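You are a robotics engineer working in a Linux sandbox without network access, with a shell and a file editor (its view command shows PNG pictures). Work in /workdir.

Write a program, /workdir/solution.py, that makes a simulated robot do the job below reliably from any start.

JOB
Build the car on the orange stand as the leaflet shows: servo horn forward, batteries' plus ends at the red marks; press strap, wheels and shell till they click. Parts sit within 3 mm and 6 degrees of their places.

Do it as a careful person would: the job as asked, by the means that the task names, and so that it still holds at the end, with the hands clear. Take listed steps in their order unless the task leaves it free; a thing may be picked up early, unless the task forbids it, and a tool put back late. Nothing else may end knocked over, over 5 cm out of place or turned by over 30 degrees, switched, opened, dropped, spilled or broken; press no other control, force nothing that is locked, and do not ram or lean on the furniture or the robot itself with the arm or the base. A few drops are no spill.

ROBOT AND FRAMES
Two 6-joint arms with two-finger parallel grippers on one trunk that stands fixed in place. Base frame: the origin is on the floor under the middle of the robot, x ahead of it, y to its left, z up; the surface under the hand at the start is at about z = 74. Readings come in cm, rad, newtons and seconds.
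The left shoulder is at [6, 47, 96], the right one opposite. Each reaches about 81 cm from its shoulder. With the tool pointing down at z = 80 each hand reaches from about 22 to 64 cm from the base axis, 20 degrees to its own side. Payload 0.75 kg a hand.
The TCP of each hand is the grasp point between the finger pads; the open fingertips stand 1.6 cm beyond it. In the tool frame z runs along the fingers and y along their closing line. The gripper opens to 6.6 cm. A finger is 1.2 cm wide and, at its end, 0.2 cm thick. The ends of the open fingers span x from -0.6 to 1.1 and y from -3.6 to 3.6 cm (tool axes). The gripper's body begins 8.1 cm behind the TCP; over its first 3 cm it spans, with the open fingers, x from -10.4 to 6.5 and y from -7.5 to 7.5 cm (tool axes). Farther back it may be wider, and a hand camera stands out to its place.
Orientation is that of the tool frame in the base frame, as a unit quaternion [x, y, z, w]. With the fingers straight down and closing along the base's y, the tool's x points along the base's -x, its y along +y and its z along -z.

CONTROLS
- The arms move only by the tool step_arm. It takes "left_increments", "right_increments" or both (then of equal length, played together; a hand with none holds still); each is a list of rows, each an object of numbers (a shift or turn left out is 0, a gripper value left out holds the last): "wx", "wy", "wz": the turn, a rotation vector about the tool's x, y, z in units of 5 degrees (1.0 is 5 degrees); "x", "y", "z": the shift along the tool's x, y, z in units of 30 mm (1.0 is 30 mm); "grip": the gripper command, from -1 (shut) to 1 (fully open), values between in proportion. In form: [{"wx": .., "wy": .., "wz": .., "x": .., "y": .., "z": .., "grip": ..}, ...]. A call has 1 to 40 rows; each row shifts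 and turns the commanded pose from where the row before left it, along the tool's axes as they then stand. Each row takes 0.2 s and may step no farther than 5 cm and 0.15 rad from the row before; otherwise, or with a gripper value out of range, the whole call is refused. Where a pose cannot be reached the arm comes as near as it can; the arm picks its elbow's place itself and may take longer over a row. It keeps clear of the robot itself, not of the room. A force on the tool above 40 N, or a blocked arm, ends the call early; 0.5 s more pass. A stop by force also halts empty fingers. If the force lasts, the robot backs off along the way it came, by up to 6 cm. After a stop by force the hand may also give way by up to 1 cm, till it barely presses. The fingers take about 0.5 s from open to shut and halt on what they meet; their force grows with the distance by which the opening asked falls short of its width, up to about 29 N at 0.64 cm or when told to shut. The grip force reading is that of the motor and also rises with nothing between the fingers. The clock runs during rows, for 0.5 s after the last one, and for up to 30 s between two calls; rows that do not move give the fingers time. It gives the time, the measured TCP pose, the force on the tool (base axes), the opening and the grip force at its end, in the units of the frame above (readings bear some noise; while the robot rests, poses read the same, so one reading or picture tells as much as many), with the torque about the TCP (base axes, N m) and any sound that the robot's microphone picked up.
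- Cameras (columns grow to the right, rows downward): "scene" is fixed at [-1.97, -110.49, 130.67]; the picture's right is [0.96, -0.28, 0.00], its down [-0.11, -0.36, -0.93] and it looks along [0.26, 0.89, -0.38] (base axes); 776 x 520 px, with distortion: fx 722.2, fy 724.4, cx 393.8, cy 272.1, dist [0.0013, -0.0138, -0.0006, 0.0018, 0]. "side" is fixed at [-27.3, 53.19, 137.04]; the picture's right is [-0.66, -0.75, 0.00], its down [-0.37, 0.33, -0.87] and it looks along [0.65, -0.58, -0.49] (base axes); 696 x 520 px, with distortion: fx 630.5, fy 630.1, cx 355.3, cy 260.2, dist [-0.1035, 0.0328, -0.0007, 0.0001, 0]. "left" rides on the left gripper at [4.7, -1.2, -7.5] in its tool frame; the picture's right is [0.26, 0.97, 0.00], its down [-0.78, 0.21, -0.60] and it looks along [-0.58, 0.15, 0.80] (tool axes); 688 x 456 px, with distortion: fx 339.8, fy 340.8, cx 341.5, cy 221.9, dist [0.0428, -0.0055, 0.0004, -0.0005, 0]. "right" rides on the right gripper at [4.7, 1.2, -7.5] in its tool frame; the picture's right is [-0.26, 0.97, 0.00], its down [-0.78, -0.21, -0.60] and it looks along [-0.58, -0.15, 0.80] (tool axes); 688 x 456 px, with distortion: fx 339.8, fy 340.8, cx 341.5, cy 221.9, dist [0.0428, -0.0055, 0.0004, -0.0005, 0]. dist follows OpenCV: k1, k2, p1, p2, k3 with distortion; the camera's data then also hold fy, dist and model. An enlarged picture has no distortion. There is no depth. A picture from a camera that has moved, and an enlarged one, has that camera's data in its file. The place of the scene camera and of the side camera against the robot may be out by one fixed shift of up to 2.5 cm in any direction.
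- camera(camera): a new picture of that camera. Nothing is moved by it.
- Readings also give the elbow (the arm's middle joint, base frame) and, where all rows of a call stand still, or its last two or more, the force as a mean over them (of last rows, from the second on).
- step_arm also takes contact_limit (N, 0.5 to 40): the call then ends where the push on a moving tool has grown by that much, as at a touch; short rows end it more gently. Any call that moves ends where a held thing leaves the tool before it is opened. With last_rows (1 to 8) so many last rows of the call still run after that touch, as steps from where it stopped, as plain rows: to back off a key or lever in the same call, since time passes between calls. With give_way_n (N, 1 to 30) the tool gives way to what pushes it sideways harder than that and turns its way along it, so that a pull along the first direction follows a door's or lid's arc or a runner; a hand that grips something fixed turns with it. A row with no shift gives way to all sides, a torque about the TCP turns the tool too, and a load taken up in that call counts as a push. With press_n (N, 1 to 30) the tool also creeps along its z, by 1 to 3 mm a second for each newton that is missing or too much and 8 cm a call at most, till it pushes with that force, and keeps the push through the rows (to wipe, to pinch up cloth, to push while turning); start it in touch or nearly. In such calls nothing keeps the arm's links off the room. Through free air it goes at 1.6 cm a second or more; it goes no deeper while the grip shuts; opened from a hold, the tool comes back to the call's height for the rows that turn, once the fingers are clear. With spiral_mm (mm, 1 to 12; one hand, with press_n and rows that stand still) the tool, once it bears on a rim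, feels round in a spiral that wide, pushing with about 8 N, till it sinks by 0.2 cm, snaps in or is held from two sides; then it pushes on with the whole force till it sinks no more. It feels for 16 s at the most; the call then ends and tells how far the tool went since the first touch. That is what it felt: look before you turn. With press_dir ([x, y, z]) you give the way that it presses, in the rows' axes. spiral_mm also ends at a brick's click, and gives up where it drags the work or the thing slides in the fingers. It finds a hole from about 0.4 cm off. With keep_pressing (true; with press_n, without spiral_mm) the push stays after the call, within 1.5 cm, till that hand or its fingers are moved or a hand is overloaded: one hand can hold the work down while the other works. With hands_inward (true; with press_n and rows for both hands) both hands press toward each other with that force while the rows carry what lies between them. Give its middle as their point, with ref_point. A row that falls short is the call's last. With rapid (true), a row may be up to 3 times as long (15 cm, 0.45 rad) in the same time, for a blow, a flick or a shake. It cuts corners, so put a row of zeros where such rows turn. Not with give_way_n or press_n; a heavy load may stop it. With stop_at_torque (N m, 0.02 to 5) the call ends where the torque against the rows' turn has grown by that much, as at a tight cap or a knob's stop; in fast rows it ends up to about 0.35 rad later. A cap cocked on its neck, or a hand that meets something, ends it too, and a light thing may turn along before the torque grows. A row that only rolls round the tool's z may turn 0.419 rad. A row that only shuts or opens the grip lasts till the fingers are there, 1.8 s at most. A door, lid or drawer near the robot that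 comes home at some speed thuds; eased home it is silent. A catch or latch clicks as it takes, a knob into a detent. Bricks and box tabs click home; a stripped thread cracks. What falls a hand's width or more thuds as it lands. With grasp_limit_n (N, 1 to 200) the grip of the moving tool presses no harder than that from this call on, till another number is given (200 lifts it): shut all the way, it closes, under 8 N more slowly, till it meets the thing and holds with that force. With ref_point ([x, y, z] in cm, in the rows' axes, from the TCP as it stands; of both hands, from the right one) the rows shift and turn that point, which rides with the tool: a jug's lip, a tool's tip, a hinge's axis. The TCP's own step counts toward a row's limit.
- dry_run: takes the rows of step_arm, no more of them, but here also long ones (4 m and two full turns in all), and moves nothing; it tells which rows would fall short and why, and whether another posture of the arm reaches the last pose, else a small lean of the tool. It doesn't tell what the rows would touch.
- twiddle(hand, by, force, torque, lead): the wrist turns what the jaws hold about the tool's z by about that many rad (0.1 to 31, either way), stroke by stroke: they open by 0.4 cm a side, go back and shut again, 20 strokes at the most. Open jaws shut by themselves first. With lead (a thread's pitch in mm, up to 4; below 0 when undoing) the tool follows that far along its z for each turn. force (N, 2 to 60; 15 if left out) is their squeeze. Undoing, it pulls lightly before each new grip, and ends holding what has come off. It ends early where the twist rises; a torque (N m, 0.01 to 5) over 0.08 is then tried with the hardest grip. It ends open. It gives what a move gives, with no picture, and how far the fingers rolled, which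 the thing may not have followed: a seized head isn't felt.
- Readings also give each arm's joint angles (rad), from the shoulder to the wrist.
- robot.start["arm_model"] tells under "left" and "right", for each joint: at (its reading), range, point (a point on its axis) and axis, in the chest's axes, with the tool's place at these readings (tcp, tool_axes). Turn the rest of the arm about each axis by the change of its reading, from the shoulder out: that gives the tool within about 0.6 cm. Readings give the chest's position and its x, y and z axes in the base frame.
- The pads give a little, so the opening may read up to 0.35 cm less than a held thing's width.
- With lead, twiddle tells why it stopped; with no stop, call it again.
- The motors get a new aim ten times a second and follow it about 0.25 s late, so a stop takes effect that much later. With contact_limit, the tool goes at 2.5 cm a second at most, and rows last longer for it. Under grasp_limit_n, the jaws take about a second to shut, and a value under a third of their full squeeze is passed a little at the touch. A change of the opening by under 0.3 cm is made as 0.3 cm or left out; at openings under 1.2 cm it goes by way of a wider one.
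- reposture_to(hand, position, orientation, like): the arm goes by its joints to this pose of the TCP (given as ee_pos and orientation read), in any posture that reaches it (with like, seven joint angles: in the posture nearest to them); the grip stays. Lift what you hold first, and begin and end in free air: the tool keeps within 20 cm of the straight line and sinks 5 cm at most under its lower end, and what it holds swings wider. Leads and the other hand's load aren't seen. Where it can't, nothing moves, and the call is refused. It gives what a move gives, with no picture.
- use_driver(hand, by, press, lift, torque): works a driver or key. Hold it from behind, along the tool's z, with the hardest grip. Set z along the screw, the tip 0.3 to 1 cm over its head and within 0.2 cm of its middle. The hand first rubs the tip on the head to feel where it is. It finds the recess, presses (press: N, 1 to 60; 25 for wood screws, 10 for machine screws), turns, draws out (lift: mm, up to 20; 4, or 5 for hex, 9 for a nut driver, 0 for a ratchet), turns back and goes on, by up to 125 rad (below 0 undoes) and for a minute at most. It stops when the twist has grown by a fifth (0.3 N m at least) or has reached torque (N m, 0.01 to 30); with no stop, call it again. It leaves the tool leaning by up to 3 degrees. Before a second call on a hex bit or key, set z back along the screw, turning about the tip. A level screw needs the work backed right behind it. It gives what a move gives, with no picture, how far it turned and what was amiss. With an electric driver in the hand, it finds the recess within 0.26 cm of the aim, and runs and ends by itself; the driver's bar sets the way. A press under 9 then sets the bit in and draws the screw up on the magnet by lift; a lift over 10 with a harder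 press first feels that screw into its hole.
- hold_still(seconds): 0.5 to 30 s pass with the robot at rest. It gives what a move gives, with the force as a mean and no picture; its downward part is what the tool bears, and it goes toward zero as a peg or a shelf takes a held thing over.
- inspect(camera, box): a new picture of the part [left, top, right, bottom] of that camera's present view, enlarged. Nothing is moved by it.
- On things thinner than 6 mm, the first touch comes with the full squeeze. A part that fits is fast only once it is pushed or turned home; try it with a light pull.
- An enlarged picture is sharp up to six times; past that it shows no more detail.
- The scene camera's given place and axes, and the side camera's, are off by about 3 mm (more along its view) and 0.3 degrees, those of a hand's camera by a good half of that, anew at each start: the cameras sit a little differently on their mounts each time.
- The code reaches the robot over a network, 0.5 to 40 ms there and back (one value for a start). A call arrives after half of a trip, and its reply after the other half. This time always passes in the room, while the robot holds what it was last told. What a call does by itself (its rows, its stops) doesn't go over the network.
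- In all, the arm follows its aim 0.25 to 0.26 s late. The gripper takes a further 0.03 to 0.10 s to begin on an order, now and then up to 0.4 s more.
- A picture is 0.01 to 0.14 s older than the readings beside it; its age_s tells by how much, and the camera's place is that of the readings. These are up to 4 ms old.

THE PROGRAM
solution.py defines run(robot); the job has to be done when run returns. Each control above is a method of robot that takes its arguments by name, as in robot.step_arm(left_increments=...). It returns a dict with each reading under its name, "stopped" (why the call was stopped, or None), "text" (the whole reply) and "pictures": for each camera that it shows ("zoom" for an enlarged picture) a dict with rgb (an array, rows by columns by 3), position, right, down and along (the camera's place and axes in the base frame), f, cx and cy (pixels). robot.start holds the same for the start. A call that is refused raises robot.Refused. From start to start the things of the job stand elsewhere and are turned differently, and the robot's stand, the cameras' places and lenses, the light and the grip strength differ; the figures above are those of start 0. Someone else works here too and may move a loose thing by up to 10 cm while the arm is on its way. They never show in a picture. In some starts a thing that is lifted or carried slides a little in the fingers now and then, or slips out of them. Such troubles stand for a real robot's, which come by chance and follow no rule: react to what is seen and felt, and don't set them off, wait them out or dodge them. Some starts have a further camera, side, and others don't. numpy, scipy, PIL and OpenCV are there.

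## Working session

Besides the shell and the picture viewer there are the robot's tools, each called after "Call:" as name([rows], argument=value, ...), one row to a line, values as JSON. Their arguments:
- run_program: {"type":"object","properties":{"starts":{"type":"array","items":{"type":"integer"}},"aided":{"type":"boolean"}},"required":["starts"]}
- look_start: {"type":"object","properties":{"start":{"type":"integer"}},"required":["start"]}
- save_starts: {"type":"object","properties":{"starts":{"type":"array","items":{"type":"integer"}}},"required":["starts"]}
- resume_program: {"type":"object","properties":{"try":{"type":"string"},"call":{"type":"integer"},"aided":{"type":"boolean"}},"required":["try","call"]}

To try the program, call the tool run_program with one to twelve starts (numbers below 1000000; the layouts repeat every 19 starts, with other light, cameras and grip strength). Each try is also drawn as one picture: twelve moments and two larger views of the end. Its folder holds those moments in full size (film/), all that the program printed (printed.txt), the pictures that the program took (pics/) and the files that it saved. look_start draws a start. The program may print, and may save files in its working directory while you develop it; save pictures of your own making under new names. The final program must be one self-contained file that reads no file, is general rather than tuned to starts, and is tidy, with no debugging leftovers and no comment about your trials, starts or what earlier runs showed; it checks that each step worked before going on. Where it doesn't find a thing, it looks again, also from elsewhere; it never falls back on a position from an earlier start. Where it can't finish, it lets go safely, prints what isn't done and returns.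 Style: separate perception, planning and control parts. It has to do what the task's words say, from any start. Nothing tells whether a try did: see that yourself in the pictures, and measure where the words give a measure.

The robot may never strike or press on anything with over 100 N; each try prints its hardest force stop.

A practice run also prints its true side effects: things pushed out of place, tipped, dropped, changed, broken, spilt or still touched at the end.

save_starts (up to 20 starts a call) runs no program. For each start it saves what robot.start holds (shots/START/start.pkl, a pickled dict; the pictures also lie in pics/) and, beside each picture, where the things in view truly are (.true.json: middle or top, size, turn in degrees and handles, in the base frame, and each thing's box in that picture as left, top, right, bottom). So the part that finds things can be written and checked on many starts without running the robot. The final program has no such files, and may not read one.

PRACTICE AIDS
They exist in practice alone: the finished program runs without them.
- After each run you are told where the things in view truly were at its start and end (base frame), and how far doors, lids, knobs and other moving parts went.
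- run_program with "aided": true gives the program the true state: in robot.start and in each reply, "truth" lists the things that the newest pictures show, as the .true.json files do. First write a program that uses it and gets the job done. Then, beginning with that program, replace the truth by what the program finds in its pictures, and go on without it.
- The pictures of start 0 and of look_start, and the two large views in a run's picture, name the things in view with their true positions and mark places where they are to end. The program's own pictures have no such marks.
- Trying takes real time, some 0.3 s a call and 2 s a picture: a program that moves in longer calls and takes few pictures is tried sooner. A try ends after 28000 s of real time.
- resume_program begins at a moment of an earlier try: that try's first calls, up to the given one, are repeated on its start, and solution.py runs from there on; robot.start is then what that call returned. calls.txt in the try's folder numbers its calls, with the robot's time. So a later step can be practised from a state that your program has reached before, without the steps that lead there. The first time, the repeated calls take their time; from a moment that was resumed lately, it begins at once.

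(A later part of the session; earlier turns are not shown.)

```bash
cd /workdir; cat src/17_kinds.py; cat src/35_plan.py
```

```text
# ======================================================================================
# The kinds of part, how they may be held, and where they go
# ======================================================================================

def cycle(axis, count):
    return [pose(rotation=turn(2 * math.pi * k / count * axis)) for k in range(count)]


class Grip:
    """The tool's pose in the part's frame, the width between the fingers, and how poor a hold it is."""

    def __init__(self, frame, width, cost):
        self.frame, self.width, self.cost = frame, width, cost


def grips(centre, closing, width, depths, lean_limit=180, slides=(0,), cost=0.0):
    """Holds with this closing line, leant about it in steps; earlier depths and slides are the better ones."""
    down = -Z if abs(closing[2]) < 0.5 else -Y
    result = []
    for lean in np.arange(-lean_limit, min(lean_limit, 175) + 1, 7.5):
        along = turn(lean * DEG * closing) @ down
        for (d, depth), (s, slide), across in itertools.product(enumerate(depths), enumerate(slides), (closing, -closing)):
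            frame = pose(centre + depth * along + slide * np.cross(closing, down), np.c_[np.cross(across, along), across, along])
            result.append(Grip(frame, width, cost + 0.6 * d + 0.2 * s))
    return result


class Kind:
    """A kind of part.

    mark: the paint that gives it away, and the least and most area that this covers
    twins: the turns that leave it the same
    rests: the ways it can lie, upright first, each with the height of its origin
    lead: how far from its seat it is still clear of the chassis
    mouth: how near its seat it gets only if it has found the way in
    poise: its pose from the seat when it is let go, if it is laid in with its -x end first
    berth: how far the fingers keep from everything else at its seat
    play: the most misfit at which it counts as seated
    gives: the shares of its width that it may shrink to in a grip
    topple: how far it may be tilted when it is put down, and still fall back on its base
    """

    def __init__(self, name, shape, mark, holds, twins, rests, lead, mouth=0.0, poise=None, berth=0.06, play=0.36,
                 clicks=False, gives=(), topple=20 * DEG):
        self.name, self.shape, self.grips, self.twins = name, shape, holds, np.array(twins)
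        self.paint, self.areas = mark[0], mark[1:]
        self.gripped = [shape] + [shape.narrowed(share) for share in gives]
        self.backdrop = Shape(shape.solids, -0.08, span=4)
        self.rests = [pose(height * Z, turn(tilt * DEG * axis)) for axis, tilt, height in rests]
        self.lead, self.mouth, self.poise = lead, mouth, poise
        self.berth, self.play, self.clicks, self.topple = berth, play, clicks, topple

    def twin_near(self, frame, other):
        twins = frame @ self.twins
        return twins[(twins[:, :3, :3] * other[:3, :3]).sum((1, 2)).argmax()]

    def misfit(self, frame, other):
        """How far at most a point of the part moves from one pose to the other. A round part's roll does not count."""
        step = difference(self.twin_near(frame, other), other)
        if len(self.twins) > 2:
            axis = unit(other[:3, :3] @ turn_vector(self.twins[1, :3, :3]))
            step[3:] -= (step[3:] @ axis) * axis
        return np.linalg.norm(step[:3]) + self.shape.radius * np.linalg.norm(step[3:])

    def tilt(self, frame):
        """How far the part is from upright."""
        return math.acos(np.clip((frame @ self.twins)[:, 2, 2].max(), -1, 1))

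    def attitudes(self):
        """Turns of the part that leave no gap of more than some 15 degrees among all that it can have."""
        ups = []
        for up in unit(sorted(itertools.product(range(-3, 4), repeat=3), key=lambda v: (np.abs(v).sum(), -v[2]))[1:]):
            if all((self.twins[:, :3, :3] @ up @ other).max() < math.cos(17 * DEG) for other in ups):
                ups.append(up)
        return [turn(yaw * DEG * Z) @ Rotation.align_vectors([Z], [up])[0].as_matrix() for up in ups for yaw in range(0, 360, 20)]

    def lowest(self, frame):
        return carry(frame, self.shape.corners)[:, 2].min()

    def askew(self, frame):
        """Poses on one of its lower edges, from which the part falls into this pose."""
        tipped = [nudged(frame, np.r_[0, 0, 0, side * self.topple * axis])
                  for axis in frame[:3, :3].T if abs(axis[2]) < 0.1 for side in (-1, 1)]
        return [shifted(other, (self.lowest(frame) - self.lowest(other)) * Z) for other in tipped]


MOTORS = Kind("motor", MOTOR, ("red", 0.2, 7),
              grips(0.06 * X, Y, 2.0, (0.15, 0.0), 45) + grips(0.33 * X, X, 3.41, (0.25,), 90, cost=3)
              + grips(0.06 * X, Z, 1.54, (0.15,), 30, cost=3), cycle(X, 2),
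              [(X, 0, 0.77), (X, 90, 1.0), (X, 45, 1.0), (X, -45, 1.0)], lead=0.6, poise=pose((0.2, 0, 0.19), turn(-7.5 * DEG * Y)), play=0.24)
STRAPS = Kind("strap", STRAP, ("red", 0.3, 9),
              grips(0 * X, Y, 2.43, (0.3, 0.1)) + grips(0.45 * Z, X, 1.19, (0.0,), cost=2), cycle(Z, 2),
              [(X, 0, 0.635), (Y, 90, 0.595), (X, 90, 1.215), (X, 180, 0.635)], lead=1.0, mouth=0.4, play=0.5, clicks=True)
SERVOS = Kind("servo", SERVO, ("blue", 0.4, 12),
              grips(0 * X, Y, 1.58, (0.1, -0.15)) + grips(0 * X, X, 1.98, (-0.15, -0.35), cost=0.5), cycle(Z, 1),
              [(X, 0, 0.85), (X, 90, 0.79), (X, -90, 0.79), (Y, 90, 0.99), (Y, -90, 0.99), (X, 180, 1.0)], lead=0.65, mouth=0.2)
BATTERIES = Kind("battery", BATTERY, ("yellow", 0.8, 9),
                 grips(0 * X, Y, 1.04, (0.12, 0.0), 30, slides=(-0.65, 0, 0.65))
                 + grips(0 * X, Y, 1.04, (0.05,), 52.5, slides=(0, -1.4, 1.4), cost=5) + grips(0 * X, X, 4.4, (0.1,), 0, cost=6), cycle(X, 48),
                 [(X, 0, 0.52)], lead=1.0, poise=pose((0.2, 0, 0.52), turn(-10 * DEG * Y)), berth=0.25)
WHEELS = Kind("wheel", WHEEL, ("rack", 1, 14),
              grips(0 * X, X, 2.48, (0.35, 0.22, 0.1), 60, slides=(0.1, 0.25, 0.38))
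              + grips(0 * X, X, 2.48, (0.08,), 90, cost=2.5) + grips(0 * X, Y, 0.98, (0.0,), 0, cost=4), cycle(Y, 48),
              [(X, 0, 1.24), (X, 90, 0.49), (X, -90, 0.49)], lead=0.8, mouth=0.3, berth=0.13, play=0.5, clicks=True, topple=10 * DEG)
SHELLS = Kind("shell", SHELL, ("blue", 12, 200), grips(np.array([1.0, 0, 3.2]), Y, 4.63, (0.35, 0.2), 45), cycle(Z, 1),
              [(X, 0, 0.0)], lead=1.1, mouth=0.6, play=0.7, clicks=True, gives=[0.92])
KINDS = SHELLS, STRAPS, SERVOS, MOTORS, BATTERIES, WHEELS


class Step:
    """A part's seat on the chassis, and the side that it comes in from."""

    def __init__(self, title, kind, position, yaw=0, entry=Z):
        self.title, self.kind, self.entry = title, kind, entry
        self.seat = flat_pose(*position, yaw * DEG)
        self.release = self.seat if kind.poise is None else self.seat @ kind.poise


STEPS = [
    Step("motor", MOTORS, (3.03, 0, 0.78)),
    Step("motor strap", STRAPS, (3.11, 0, 1.16)),
    Step("steering servo", SERVOS, (-4.665, 0, 0.85)),
    *[Step(f"battery in bay {int(k + 2.5)}", BATTERIES, (-0.96, k * BAY_PITCH, 0.52), yaw)
      for k, yaw in ((-1.5, 180), (0.5, 180), (-0.5, 0), (1.5, 0))],
    *[Step(f"{end} {name} wheel", WHEELS, (x - 0.02, side * 3.0, AXLE_Z + 0.035), 90 - 90 * side, side * Y)
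      for name, side in (("left", -1), ("right", 1)) for end, x in zip(("front", "rear"), AXLES_X)],
    Step("body shell", SHELLS, (0, 0, 0))]


# ======================================================================================
# Planning: room for the hand, grips and routes
# ======================================================================================

SNUG, LET_GO = 0.3, 0.18
RELAY_COST = 2.5
PLANNING_TIME = 12


def ring(xs, ys, z, across, along):
    """Points round a rectangle."""
    grid = np.stack(np.meshgrid(np.linspace(*xs, across), np.linspace(*ys, along), [z], indexing="ij"), -1)[:, :, 0]
    return np.vstack([grid[0], grid[-1], grid[1:-1, 0], grid[1:-1, -1]])


FINGER_POINTS = np.vstack(
    [ring((-0.495 - 0.36 * up, 0.495 + 0.195 * up), (0.1 * up, 0.15 + 0.45 * up), -up, 5 + int(0.7 * up), 2 + int(0.5 * up))
     for up in (0, 0.2, 0.45, *np.arange(0.75, 5.2, 0.4))]
    + [ring((-2.9, 2.7), (0.4, 2.5), -up, 5, 3) for up in (5.7, 7, 8.5)])
BODY_POINTS = np.vstack(
    [ring((-3.5, 3.5), (-7.5, 7.5), -up, 4, 8) for up in (9.7, 13, 17)]
    + [ring((2.8, 7.2), (-3.4, 3.4), -up, 3, 4) for up in (7.8, 10, 12.5)]
    + [ring((-10.8, -4), (-3, 3), -up, 4, 4) for up in (10.5, 14, 18)]
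    + [ring((-4.5, 4.5), (-4.5, 4.5), -up, 4, 4) for up in (21, 25)])


def hand_points(opening):
    finger = FINGER_POINTS + opening / 2 * Y
    return np.vstack([finger, finger * (1, -1, 1), BODY_POINTS])


HAND_MARGINS = 0.02 + 0.01 * np.minimum(-hand_points(0)[:, 2], 10) ** 2


def hand_room(tool, opening, obstacles):
    return room(carry(tool, hand_points(opening)), HAND_MARGINS, obstacles)


def table_room(tools, opening):
    """For many tool poses at once, the hand's room over the table."""
    return (tools[:, 2, :3] @ hand_points(opening).T - HAND_MARGINS).min(1) + tools[:, 2, 3] - TABLE_Z


def lean_cost(tool):
    lean = math.acos(np.clip(-tool[2, 2], -1, 1))
    return (lean / (15 * DEG)) ** 2 if lean < 57 * DEG else np.inf


def strain(arm, tool):
    """How awkward a pose is for the arm; infinite beyond its safe reach."""
    joints = arm.calibration.joints(tool) if lean_cost(tool) < np.inf else None
    if joints is None:
        return np.inf
    low, high = arm.linkage.limits.T
    bend = joints[2] - arm.linkage.crook
    if (joints < low + 0.08).any() or (joints > high - 0.08).any() or bend < 0.3 or joints[4] < 0.25:
        return np.inf
    return lean_cost(tool) + 30 * max(0.0, 0.93 - bend) ** 2 + 0.1 * abs(joints[5])


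class Placing:
    """The ways for an arm to hold a part at any of some poses. `entry` is the way that the part leaves them, and
    `barred` are tool poses that have failed there."""

    def __init__(self, arm, kind, frames, obstacles, spare, entry=Z, lead=2.0, margin=0.0, barred=()):
        self.arm, self.kind, self.obstacles, self.spare, self.margin, self.barred = arm, kind, obstacles, spare, margin, barred
        self.frames = np.vstack([frame @ kind.twins for frame in frames])
        self.exit = lead * np.asarray(entry)
        self.known = {}

    def best(self, grip):
        """The cost and the part's pose, of all its twins, that suit this grip best."""
        if grip not in self.known:
            self.known[grip] = np.inf, None
            tools = self.frames @ grip.frame
            usable = np.nonzero(tools[:, 2, 2] < -0.5)[0]
            usable = usable[table_room(tools[usable], grip.width + self.spare) > self.margin]
            for k in usable[np.argsort(tools[usable, 2, 2])]:
                if lean_cost(tools[k]) < self.known[grip][0]:
                    cost = max(strain(self.arm, tools[k]), strain(self.arm, shifted(tools[k], self.exit)))
                    if cost < self.known[grip][0] and self.fits(tools[k], grip.width):
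                        self.known[grip] = cost, self.frames[k]
        return self.known[grip]

    def ease(self, origin=None):
        """The least cost of any grip, with that of its lean where the part is to come from."""
        leans = [0 if origin is None else min(0.5 * lean_cost(origin @ grip.frame), 20) for grip in self.kind.grips]
        return min(grip.cost + lean + self.best(grip)[0] for grip, lean in zip(self.kind.grips, leans))

    def fits(self, tool, width):
        if any(np.linalg.norm(difference(tool, other) * (1, 1, 1, 3, 3, 3)) < 0.6 for other in self.barred):
            return False
        return all(hand_room(frame, opening, self.obstacles) > self.margin for frame, opening in
                   ((tool, width), (tool, width + self.spare), (shifted(tool, self.exit / 2), width)))


def best_grip(kind, first, second):
    """The grip that serves both placings at the least cost, with that cost; the grip is None if none does."""
    best = np.inf, None
    known, fresh = sorted(((second, 1.0), (first, 0.5)), key=lambda pair: -len(pair[0].known))
    for grip in sorted(kind.grips, key=lambda g: g.cost):
        cost = grip.cost
        for placing, weight in (known, fresh):
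            if cost < best[0]:
                cost += weight * placing.best(grip)[0]
        if cost < best[0]:
            best = cost, grip
    return best


def between(start, end, step=0.07):
    count = max(1, math.ceil(np.abs(end - start).max() / step))
    return [start + (end - start) * (k + 1) / count for k in range(count)]


def straight(arm, start, end, spacing=1.0):
    """Postures along the straight line between two tool poses; None where it leaves the arm's reach."""
    step = difference(end, start)
    count = max(1, math.ceil(np.linalg.norm(step[:3]) / spacing))
    path = [arm.calibration.joints(nudged(start, step * (k + 1) / count)) for k in range(count)]
    return None if any(joints is None for joints in path) else path


def raised(arm, tool, height, retreat):
    """The posture for a tool pose lifted to a height and drawn towards the shoulder, farther if its reach needs it."""
    inward = unit((arm.linkage.root[:3, 3] - tool[:3, 3]) * (1, 1, 0))
    for extra in np.arange(0, 12, 0.5):
        joints = arm.calibration.joints(shifted(tool, max(0, height - tool[2, 3]) * Z + (retreat + extra) * inward))
        if joints is not None and joints[2] - arm.linkage.crook > 0.25:
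            return joints
    return None


def low_ways(arm, start, goal):
    """Corners of ways that stay near the table, and turn the hand there, before they climb to the goal."""
    first, sunk = arm.calibration.joints(start), raised(arm, shifted(goal, (start - goal)[2, 3] * Z), 0, 0)
    if sunk is None or first is None or goal[2, 3] < start[2, 3] + 3:
        return
    for share, lift, extra in sorted(itertools.product((0.8, 0.7, 0.6, 0.45, 0.3), (0, 2.2), (0, 1.5)),
                                     key=lambda way: way[0] * way[1] + (1 - way[0]) * (6 + way[2])):
        foot = arm.calibration.tool(np.r_[(first + share * (sunk - first))[:5], sunk[5]])
        low, high = start[2, 3] + lift, goal[2, 3] + extra
        yield [raised(arm, tool, height, 0) for tool, height in ((start, low), (foot, low), (foot, high), (goal, high))]


def high_ways(arm, start, goal):
    for height, retreat in ((0, 0), (80, 0), (83, 0), (85, 0), (87, 0), (85, 4), (90, 0), (90, 6), (94, 10), (100, 14)):
        yield [raised(arm, tool, height, retreat) for tool in (start, goal)]


def route(arm, start, goal, points, obstacles, laden):
    """Postures from one tool pose to another that keep the points clear. It climbs no more than it has to."""
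    margins = np.clip(0.7 - 0.08 * points[:, 2], 0.7, 1.5)
    best = -np.inf, None
    for corners in itertools.chain(low_ways(arm, start, goal) if laden else (), high_ways(arm, start, goal)):
        stops = [arm.calibration.joints(start), *corners, arm.calibration.joints(goal)]
        if any(joints is None for joints in stops):
            continue
        path = [joints for a, b in zip(stops, stops[1:]) if np.abs(a - b).max() > 1e-3 for joints in between(a, b)]
        tools = [arm.calibration.tool(joints) for joints in path]
        care = [np.clip(min(np.abs(difference(tool, end)).max() for end in (start, goal)) / 3 - 0.1, -0.1, 1) for tool in tools]
        clear = room(np.array([carry(tool, points) for tool in tools]), np.outer(care, margins), obstacles) if path else 1
        if clear > 0:
            if laden: note("  route", len(corners), len(path), np.array([t[2, 3] for t in tools[::max(1, len(tools) // 8)]]).round(1))  #D
            return path
        best = max(best, (clear, path), key=lambda pair: pair[0])
    return best[1] if best[0] > -0.4 else None


def raised_pose(arm, tool, rise):
    joints = raised(arm, tool, tool[2, 3] + rise, 0)
    return shifted(tool, rise * Z) if joints is None else arm.calibration.tool(joints)


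def widest_opening(tool, grip, obstacles, least=SNUG, margin=0.0):
    """An opening at which the fingers are well clear both of the part and of what is round it."""
    spares = (spare for spare in (1.8, 1.3, 0.9, 0.6) if hand_room(tool, grip.width + spare + 0.2, obstacles) > margin)
    return min(FULL_OPENING, grip.width + next(spares, least))


def pointing_down(position, yaw=0.0, lean=0.0):
    return pose(position, about_z(yaw) @ about_y(math.pi - lean))


def vantage(arm, spot, obstacles, unlike=None):
    """A tool pose from which the camera sees the spot ahead of the fingers, and from another side than the view `unlike`;
    None if the arm has none."""
    mount = arm.calibration.mount
    sight = mount[:3, :3] @ unit((0, -0.3, 1))
    options = []
    for distance, lean, yaw in itertools.product((28, 32, 24), (0, 12, 24, 36, 48), (0, -25, -50, 25)):
        tool = pointing_down(spot, arm.sign * yaw * DEG, lean * DEG) @ pose(-mount[:3, 3] - distance * sight)
        if unlike is None or tool[:3, :3] @ sight @ unit(spot - unlike.frame[:3, 3]) < math.cos(22 * DEG):
            options.append((strain(arm, tool) + abs(yaw) / 25 + abs(distance - 28) / 4, tool))
    for cost, tool in sorted(options, key=lambda option: option[0]):
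        if cost < np.inf and tool[2, 3] > TABLE_Z + 12 and room(carry(tool, hand_points(FULL_OPENING)), 3.0, obstacles) > 0:
            return tool
    return None


def side_glance(arm, obstacles):
    """A tool pose from which the camera sees from another side what is now under the fingers; None if the arm has none."""
    for roll, back in itertools.product((75, -75, 50, -50, 25, -25), (3, 1)):
        tool = arm.tool @ pose(rotation=about_z(roll * DEG)) @ pose((back, 0, -0.5))
        if strain(arm, tool) < np.inf and room(carry(tool, hand_points(FULL_OPENING)), 1.0, obstacles) > 0:
            return tool
    return None


class Move:
    """One arm takes a part from `source` to `target` with one grip, and from there it falls into `landing` (all poses of
    the part); `step` is None for the mat."""

    def __init__(self, part, first, second, step=None, surcharge=0.0):
        cost, self.grip = best_grip(part.kind, first, second)
        self.arm, self.part, self.step, self.cost = first.arm, part, step, cost + surcharge
        self.mishaps = 0
        if self.grip is not None:
            self.source, self.target = first.best(self.grip)[1], second.best(self.grip)[1]
            self.landing = second.frames[0]


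def lying(arm, part, scene, *frames):
    spare = SNUG if scene.on_chassis(frames[0][:3, 3]) else 0.8
    return Placing(arm, part.kind, frames, scene.obstacles(part), spare, barred=part.barred)


def stopovers(scene, part, rest, arms):
    """Poses at which the part can lie on the bare mat, the handiest for these arms first."""
    free, options = (scene.bare & scene.vacant(part)).astype(np.uint8), []
    reach = math.ceil(np.linalg.norm(part.kind.shape.corners, axis=1).max() / scene.CELL)
    stretch = sum(np.maximum(np.linalg.norm((scene.cells - arm.linkage.root[:3, 3])[..., :2], axis=-1) - 46, 0) ** 2 for arm in arms)
    stretch += 0.02 * np.linalg.norm(scene.cells - part.middle, axis=-1) ** 2
    for yaw in np.arange(0, 360, 30) * DEG:
        corners = carry(flat_pose(0, 0, 0, yaw) @ rest, part.kind.shape.corners)[:, 1::-1] / scene.CELL + reach
        footprint = cv2.fillConvexPoly(np.zeros((2 * reach + 1,) * 2, np.uint8), cv2.convexHull(np.round(corners).astype(np.int32)), 1)
        clearance = scene.CELL * cv2.distanceTransform(cv2.erode(free, footprint, borderValue=0), cv2.DIST_L2, 3)
        costs = np.where(clearance > 0.9, stretch + 150 * np.maximum(2 - clearance, 0), np.inf)
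        cells = np.argwhere((costs < np.inf))
        cells = cells[np.argsort(costs[tuple(cells.T)])]
        options += [(costs[tuple(cell)], scene.cells[tuple(cell)], yaw) for cell in cells[np.unique(cells // 4, axis=0, return_index=True)[1]]]
    return [flat_pose(*spot, yaw) @ rest for _, spot, yaw in sorted(options, key=lambda option: option[0])[:400]]


def plan_relay(scene, part, source, goal, twice=True):
    """The best move to the mat from where the goal can be reached, if need be by one more such move.
    Failing that, it is one that leaves the part in the open and as upright as can be."""
    kind, moves, tipped = part.kind, [], part.kind.tilt(part.frame) > 0.3
    for rest in kind.rests:
        headway = (50 if kind.tilt(rest) < kind.tilt(part.frame) - 0.3 else 100 if twice else np.inf) + kind.tilt(rest)
        stops, least, patience, deadline = [], np.inf, np.inf, time.process_time() + PLANNING_TIME
        for frame in stopovers(scene, part, rest, (source.arm, goal.arm)):
            onward = RELAY_COST + min(best_grip(kind, lying(goal.arm, part, scene, frame), goal)[0], headway)
            if onward < least:
                stops.append((onward, lying(source.arm, part, scene, frame, *kind.askew(frame) * tipped)))
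                moves.append(Move(part, source, stops[-1][1], surcharge=onward))
                least = min(least, moves[-1].cost)
            patience = min(patience, 72 if least < np.inf else np.inf) - 1
            if not patience or time.process_time() > deadline:
                break
        if twice and stops and least > 4 * RELAY_COST and rest is kind.rests[0]:
            onward, stop = min(stops[:24], key=lambda pair: pair[0] + pair[1].ease(part.frame if tipped else None))
            first = plan_relay(scene, part, source, stop, False)
            if first is not None:
                first.cost += onward
                moves.append(first)
        if any(move.cost < np.inf for move in moves) or not tipped:
            break
    return min((move for move in moves if move.cost < np.inf), key=lambda move: move.cost, default=None)


def plan_put_down(scene, move):
    """Where the part can be laid with the hold that it has now, if need be with a little fall; None if nowhere."""
    arm, part = move.arm, move.part
    grip = Grip(inverse(part.held), move.grip.width, 0)
    places = [[] if scene.on_chassis(move.source[:3, 3]) else [move.source]]
    for frames in itertools.chain(places, (stopovers(scene, part, rest, [arm])[:72] for rest in part.kind.rests)):
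        for lift in (0, 0.25, 0.5):
            options = [Placing(arm, part.kind, [shifted(frame, lift * Z)], scene.obstacles(part), SNUG).best(grip) for frame in frames]
            if any(cost < np.inf for cost, _ in options):
                return min(options, key=lambda option: option[0])[1]
    return None


def plan_among(scene, step, parts, arms, active):
    """The best move for one of these parts: to the seat if one grip serves well, otherwise to a better place on the mat."""
    kind = step.kind
    seat, entry = scene.stand @ step.release, scene.stand[:3, :3] @ step.entry
    obstacles = scene.obstacles(*parts) if len(parts) == 1 else scene.obstacles()
    seats = {arm: Placing(arm, kind, [seat], obstacles, LET_GO, entry, kind.lead, kind.berth) for arm in arms}
    sources = [(part, lying(arm, part, scene, part.frame)) for arm in arms for part in parts]
    moves = [Move(part, source, seats[source.arm], step, 0.5 * (source.arm is not active)) for part, source in sources]
    if min(move.cost for move in moves) > RELAY_COST + 2:
        for part, source in sorted(sources, key=lambda pair: pair[1].ease())[:2]:
            if source.ease() < np.inf and (len(moves) == len(sources) or min(move.cost for move in moves) > 50):
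                moves += filter(None, [plan_relay(scene, part, source, min(seats.values(), key=Placing.ease))])
    return min((move for move in moves if move.cost < np.inf), key=lambda move: move.cost, default=None)


def plan_move(scene, step, arms, active):
    """The next move for a step, or None. A part that has fallen by the stand is taken before the others."""
    loose = scene.loose(step.kind)
    fallen = [part for part in loose if scene.by_stand(part.middle)]
    choices = [[part] for part in fallen] + [[part for part in loose if part not in fallen]]
    return next(filter(None, (plan_among(scene, step, parts, arms, active) for parts in choices if parts)), None)
```

```bash
cd /workdir; cat src/00_head.py src/10_const.py src/15_shapes.py src/16_models.py
```

```text
"""Builds the model car on its stand with two soft-jointed arms.

Lengths are in cm and angles in rad. A pose is a 4 x 4 matrix. The world frame is that of the
cutting mat's grid, which lies close to the robot's base frame.
"""
import itertools
import math
import time

import cv2
import numpy as np
from scipy.spatial import ConvexHull
from scipy.spatial.distance import cdist
from scipy.spatial.transform import Rotation

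# ======================================================================================
# Geometry
# ======================================================================================

X, Y, Z = np.eye(3)
DEG = math.pi / 180


def turn(vector):
    """Rotation matrix of a rotation vector."""
    return cv2.Rodrigues(np.asarray(vector, float))[0]


def turn_vector(matrix):
    return Rotation.from_matrix(matrix).as_rotvec()


def pose(position=(0, 0, 0), rotation=None):
    result = np.eye(4)
    result[:3, 3] = position
    if rotation is not None:
        result[:3, :3] = rotation
    return result


def flat_pose(x, y, z, yaw=0.0):
    return pose((x, y, z), turn(yaw * Z))


def inverse(frame):
    return pose(-frame[:3, :3].T @ frame[:3, 3], frame[:3, :3].T)


def carry(frame, points):
    return np.asarray(points, float) @ frame[:3, :3].T + frame[:3, 3]


def shifted(frame, shift):
    return pose(shift) @ frame


def nudged(frame, step):
    """The frame after a shift (step[:3]) and a turn about its own origin (step[3:])."""
    return pose(frame[:3, 3] + step[:3], turn(step[3:]) @ frame[:3, :3])


def difference(frame, origin):
    """The step that nudges `origin` into `frame`."""
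    return np.r_[frame[:3, 3] - origin[:3, 3], turn_vector(frame[:3, :3] @ origin[:3, :3].T)]


def yaw_of(frame):
    return math.atan2(frame[1, 0], frame[0, 0])


def wrap(value, period=2 * math.pi):
    return (value + period / 2) % period - period / 2


def unit(vectors):
    vectors = np.asarray(vectors, float)
    return vectors / np.maximum(np.linalg.norm(vectors, axis=-1, keepdims=True), 1e-12)


def tukey(residuals, reach):
    return np.clip(1 - (residuals / reach) ** 2, 0, 1) ** 2


TABLE_Z = 74.0
GRID = 2.0
MAT_COLOUR = np.array([150, 180, 195], np.float32)
REACHABLE = np.array([(18, -55), (72, 55)])
FULL_OPENING = 6.6
class Keep(list):  #D
    def append(self, k): d = {**k[2].__dict__, "maps": {}, "hand": [f for s, f in k[2].hand]}; d["rgb"] = cv2.imencode(".jpg", d["rgb"], [1, 96])[1]; list.append(self, (k[0], k[1], d, *k[3:]))  #D
    def extend(self, ks): [self.append(k) for k in ks]  #D
TRACE, KEEP, LOG, LAST = [], Keep(), [], {}  #D
def TRUTH(part): return [(t["centre"][1], t["centre"][2], t["tilt"]) for t in LAST.get("truth") or [] if part.kind.name in t["name"].split()[-1] and t["centre"][2] > 78]  #D
def note(*a): LOG.append(" ".join("%.2f" % v if isinstance(v, float) else str(v) for v in a))  #D


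# ======================================================================================
# Shapes: every thing is a set of painted convex solids
# ======================================================================================

class Solid:
    def __init__(self, corners, paint="grey", outlined=True):
        corners = np.asarray(corners, float)
        hull = ConvexHull(corners)
        self.paint, self.outlined = paint, outlined
        self.corners = corners[hull.vertices]
        self.planes = np.unique(np.round(hull.equations, 6) + 0.0, axis=0)
        self.edges = []
        for face, neighbours in enumerate(hull.neighbors):
            for skipped, other in enumerate(neighbours):
                first, second = hull.equations[face, :3], hull.equations[other, :3]
                if face < other and first @ second < 0.99999:
                    self.edges.append([*corners[np.delete(hull.simplices[face], skipped)], first, second])

    def depth(self, points):
        """Negative inside, and outside no more than the distance to the solid."""
        return (points @ self.planes[:, :3].T + self.planes[:, 3]).max(-1)


def box(xs, ys, zs, paint="grey", outlined=True):
    return Solid(list(itertools.product(xs, ys, zs)), paint, outlined)


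def rod(axis, centre, radii, stations, paint="grey", flats=np.inf, sides=32):
    """A body of revolution along axis 0, 1 or 2, optionally flattened above and below."""
    angles = (np.arange(sides) + 0.5) * 2 * np.pi / sides
    rings = []
    for radius, station in zip(np.broadcast_to(radii, len(stations)), stations):
        ring = radius * np.c_[np.cos(angles), np.sin(angles)]
        ring[:, 1] = np.clip(ring[:, 1], -flats, flats)
        rings.append(np.insert(ring + centre, axis, station, axis=1))
    return Solid(np.vstack(rings), paint)


class Shape:
    """`slack` is how deep a ray may graze it; with a `span` over 1 it also masks what shows against it."""

    def __init__(self, solids, slack=0.004, span=1):
        self.solids, self.slack, self.span = solids, slack, span
        self.corners = np.vstack([s.corners for s in solids])
        self.low, self.high = self.corners.min(0), self.corners.max(0)
        self.first_corner = np.cumsum([0] + [len(s.corners) for s in solids])
        self.middle, self.middles = (self.low + self.high) / 2, np.array([s.corners.mean(0) for s in solids])
        self.radius = np.linalg.norm(self.corners - self.middle, axis=1).max()
        self.paints = sorted({s.paint for s in solids})
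        self.bounds = self if len(solids) == 1 else Shape([box(*zip(self.low, self.high))])
        self.edges = np.array([edge for s in solids if s.outlined for edge in s.edges]).reshape(-1, 4, 3)
        self.edge_paints = np.array([s.paint for s in solids if s.outlined for _ in s.edges])
        self.planes = np.vstack([s.planes for s in solids]).astype(np.float32)
        self.first_plane = np.cumsum([0] + [len(s.planes) for s in solids[:-1]])

    def narrowed(self, share):
        return Shape([Solid(s.corners * (1, share, 1), s.paint, s.outlined) for s in self.solids])

    def painted(self, paint):
        return Shape([s for s in self.solids if s.paint == paint])

    def depth(self, points):
        heights = np.asarray(points, np.float32) @ self.planes[:, :3].T + self.planes[:, 3]
        return np.maximum.reduceat(heights, self.first_plane, axis=-1).min(-1)

    def entries(self, eye, targets, shrink=0.0):
        """For each ray from the eye and each solid, where it enters (1 is at the target; inf for a miss)."""
        rates = (targets - eye).astype(np.float32) @ self.planes[:, :3].T
        heights = (self.planes[:, :3] @ eye + self.planes[:, 3] + shrink).astype(np.float32)
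        rates[np.abs(rates) < 1e-9] = 1e-9
        crossings = -heights / rates
        enter = np.maximum.reduceat(np.where(rates < 0, crossings, 0), self.first_plane, axis=1)
        leave = np.minimum.reduceat(np.where(rates > 0, crossings, np.inf), self.first_plane, axis=1)
        return np.where(enter < leave, enter, np.inf)

    def hides(self, eye, targets, shrink=0.004):
        return (self.entries(eye, targets, shrink) < 1).any(1)


def room(points, margins, obstacles):
    """By how much the points keep their margins from the table and the obstacles, which are shapes with their poses."""
    margins = np.broadcast_to(margins, points.shape[:-1]).ravel()
    points = points.reshape(-1, 3)
    least = (points[:, 2] - TABLE_Z - margins).min()
    gaps = cdist(np.reshape([carry(frame, shape.middle) for shape, frame in obstacles], (-1, 3)), points)
    for (shape, frame), gap, nearest in zip(obstacles, gaps, gaps.min(1)):
        if nearest < shape.radius + 2.5:
            local = (points - frame[:3, 3]) @ frame[:3, :3]
            near = np.nonzero(gap < shape.radius + 2.5)[0]
            near = near[(np.abs(local[near] - shape.middle) < shape.high - shape.middle + 2.5).all(1)]
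            if len(near):
                least = min(least, (shape.depth(local[near]) - margins[near]).min())
    return least


def both_sides(make):
    return [solid for side in (-1, 1) for solid in make(side)]


def sided(side, *values):
    return [side * value for value in values]


# The chassis' origin is the middle of its plate's top; the car's front points to -x.
CHASSIS_HEIGHT = 5.25
BAY_PITCH = 1.374
AXLES_X, AXLE_Z = (-4.604, 4.823), 0.789
RED_TABS = [(-1.5, -3.51, -3.245), (0.5, -3.51, -3.245), (-0.5, 1.32, 1.57), (1.5, 1.32, 1.57)]

STAND = Shape([
    box((-7.15, 7.25), (-3.58, 3.58), (-CHASSIS_HEIGHT, -4.72), "orange"),
    box((-6.36, 5.79), (-1.3, 1.3), (-4.72, -0.3), "orange", outlined=False),
    box((-5.96, 5.96), (-2.38, 2.38), (-0.3, 0)),
    box((-3.168, 1.56), (-2.89, 2.89), (-0.3, 0)),
    box((-6.95, -5.96), (-2.1, 2.1), (-0.3, 0.3), "black", outlined=False),
    box((5.7, 6.65), (-1.6, 0.7), (0, 2.16), outlined=False),
    box((4.6, 5.3), (0.5, 0.8), (0, 1.4), outlined=False),
    box((-3.497, -3.255), (-2.435, 2.435), (0, 0.744)),
    box((1.33, 1.56), (-2.907, 2.907), (0, 0.744)),
    box((-5.939, -5.721), (-1.088, 1.088), (0, 0.487)),
    box((-3.609, -3.497), (-1.088, 1.088), (0, 0.487)),
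    box((1.56, 1.775), (-1, 1), (0, 0.297)),
    box((4.312, 4.589), (-1, 1), (0, 0.297)),
    *[box((-3.168, 1.31), k * BAY_PITCH + np.array([-0.13, 0.13]), (0, 0.476)) for k in range(-2, 3)],
    *[box((low, high), k * BAY_PITCH + np.array([-0.39, 0.39]), (0.734, 0.785), "red") for k, low, high in RED_TABS],
    *both_sides(lambda s: [
        box((-5.721, -3.609), sided(s, 0.83, 1.088), (0, 0.487)),
        box((1.775, 4.312), sided(s, 1.0, 1.305), (0, 0.412)),
        *[box((x - 0.088, x + 0.088), sided(s, 1.076, 1.297), (0.412, 0.587), "red") for x in (2.347, 3.865)],
        *[box((x - 0.386, x + 0.386), sided(s, 1.959, 2.473), (0, 1.15)) for x in AXLES_X],
        *[rod(1, (x, AXLE_Z), 0.143, sided(s, 2.473, 3.14), sides=12) for x in AXLES_X],
        box((-0.49, 0.69), sided(s, 2.89, 3.53), (-0.3, 0.225)),
        box((-0.39, 0.59), sided(s, 3.07, 3.23), (0.225, 0.55))])])

MOTOR = Shape([
    rod(0, (0, 0), (1, 1, 0.85), (-0.73, 1.07, 1.22), "grey", flats=0.77),
    rod(0, (0, 0), 1, (-1.22, -0.73), "red", flats=0.77),
    rod(0, (0, 0), 0.465, (-1.38, -1.22), "red", sides=16),
    rod(0, (0, 0), 0.28, (1.22, 1.33), sides=12),
    rod(0, (0, 0), 0.41, (1.54, 2.03), "brass", sides=16)])

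SERVO = Shape([
    box((-0.99, 0.99), (-0.79, 0.79), (-0.85, 0.85), "blue"),
    rod(2, (-0.435, 0), 0.3, (0.85, 0.93), "white", sides=16),
    box((-0.635, -0.235), (-0.75, 0.75), (0.93, 1.01), "white"),
    rod(2, (-0.435, 0), 0.11, (1.01, 1.07), "black", sides=12)])

STRAP = Shape([
    box((-0.595, 0.595), (-1.215, 1.215), (0.505, 0.635), "red"),
    *both_sides(lambda s: [box((-0.595, 0.595), sided(s, 1.06, 1.215), (-0.635, 0.505), "red")])])

BATTERY = Shape([
    rod(0, (0, 0), 0.535, (-2.2, -2.185)),
    rod(0, (0, 0), 0.522, (-2.185, 1.32), "yellow"),
    rod(0, (0, 0), 0.522, (1.32, 2.04), "white"),
    rod(0, (0, 0), 0.19, (2.04, 2.2), sides=12)])

# A wheel's spokes face its +y.
WHEEL = Shape([
    rod(1, (0, 0), (0.86, 1.17, 1.225, 1.245, 1.225, 1.17, 0.86), (-0.49, -0.425, -0.36, 0, 0.36, 0.425, 0.49), "tyre"),
    rod(1, (0, 0), 0.83, (-0.495, 0.495), "tyre")])

CABIN = [(-2.347, 2.535), (0.1, 3.75), (3.15, 3.75), (5.2, 2.535)]
BODY = [(-7.4, 2.4, 1.3), (-6.6, 3.4, 1.9), (-4.5, 3.7, 2.4), (5.0, 3.7, 2.45), (7.0, 3.5, 2.4), (7.4, 2.9, 2.2)]
SHELL = Shape([
    Solid([(x, s * y, z) for s in (-1, 1) for x, half, top in BODY for y, z in ((half, 0), (half, top - 0.5), (half - 0.8, top))],
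          "blue", outlined=False),
    Solid([(x, s * 2.33, z) for s in (-1, 1) for x, z in CABIN], "black"),
    box((-0.205, 3.354), (-2.215, 2.215), (3.75, 3.844), "blue"),
    rod(2, (1.527, 0), 1.127, (3.844, 3.854), "white"),
    box((6.515, 7.485), (-3.175, 3.175), (3.095, 3.2), "black"),
    *both_sides(lambda s: [box((-4.45, -3.15), sided(s, 0.48, 0.82), (2.5, 2.51), "white"),
                           box((-1.7, -1.1), sided(s, 2.3, 3.1), (2.5, 2.9), "blue", outlined=False)])])

WHEEL_RACK = Shape([box((-1.77, 1.77), (-4.13, 4.13), (0, 0.41), "rack"),
                    *both_sides(lambda s: [box((-1.25, 1.25), sided(s, 1.45, 3.15), (0.41, 0.7), "rack", outlined=False)])])
BATTERY_RACK = Shape([box((-3, 3), (-8, 8), (0, 0.4), "rack")])

# The leaflet's origin is the middle of its foot.
LEAFLET = Shape([Solid([(x, y, z) for y in (-21, 21) for x, z in ((0, 0), (11.6, 28.7), (14.5, 0))], "paper")])
LEAFLET_ZONE = Shape([Solid([(x, y, z) for y in (-32, 32) for x, z in ((7, 0), (18.6, 28.7), (25, 0))])])
PLINTH = Shape([box((-30, 18.5), (-80, 80), (60, 84.5))])


def finger_solids(opening):
    """The tool's frame lies midway between the fingertips, with z pointing out of the hand."""
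    half = opening / 2 - 0.01
    return both_sides(lambda s: [
        Solid([(x, s * (half + y), 0) for x in (-0.495, 0.495) for y in (0, 0.15)]
              + [(x, s * (half + y), -4) for x in (-1.93, 1.27) for y in (0.39, 1.95)], "black"),
        box((-2.9, 2.7), sided(s, half + 0.39, half + 2.5), (-9.7, -4), outlined=False)])


def finger_mask(width):
    """What the fingers hide from their camera while they hold a thing of this width."""
    return Shape(finger_solids(width + 0.1)[::2] + finger_solids(width + 0.7)[1::2], -0.02)


FINGERTIPS = pose((0.38, 0, 1.5))
```

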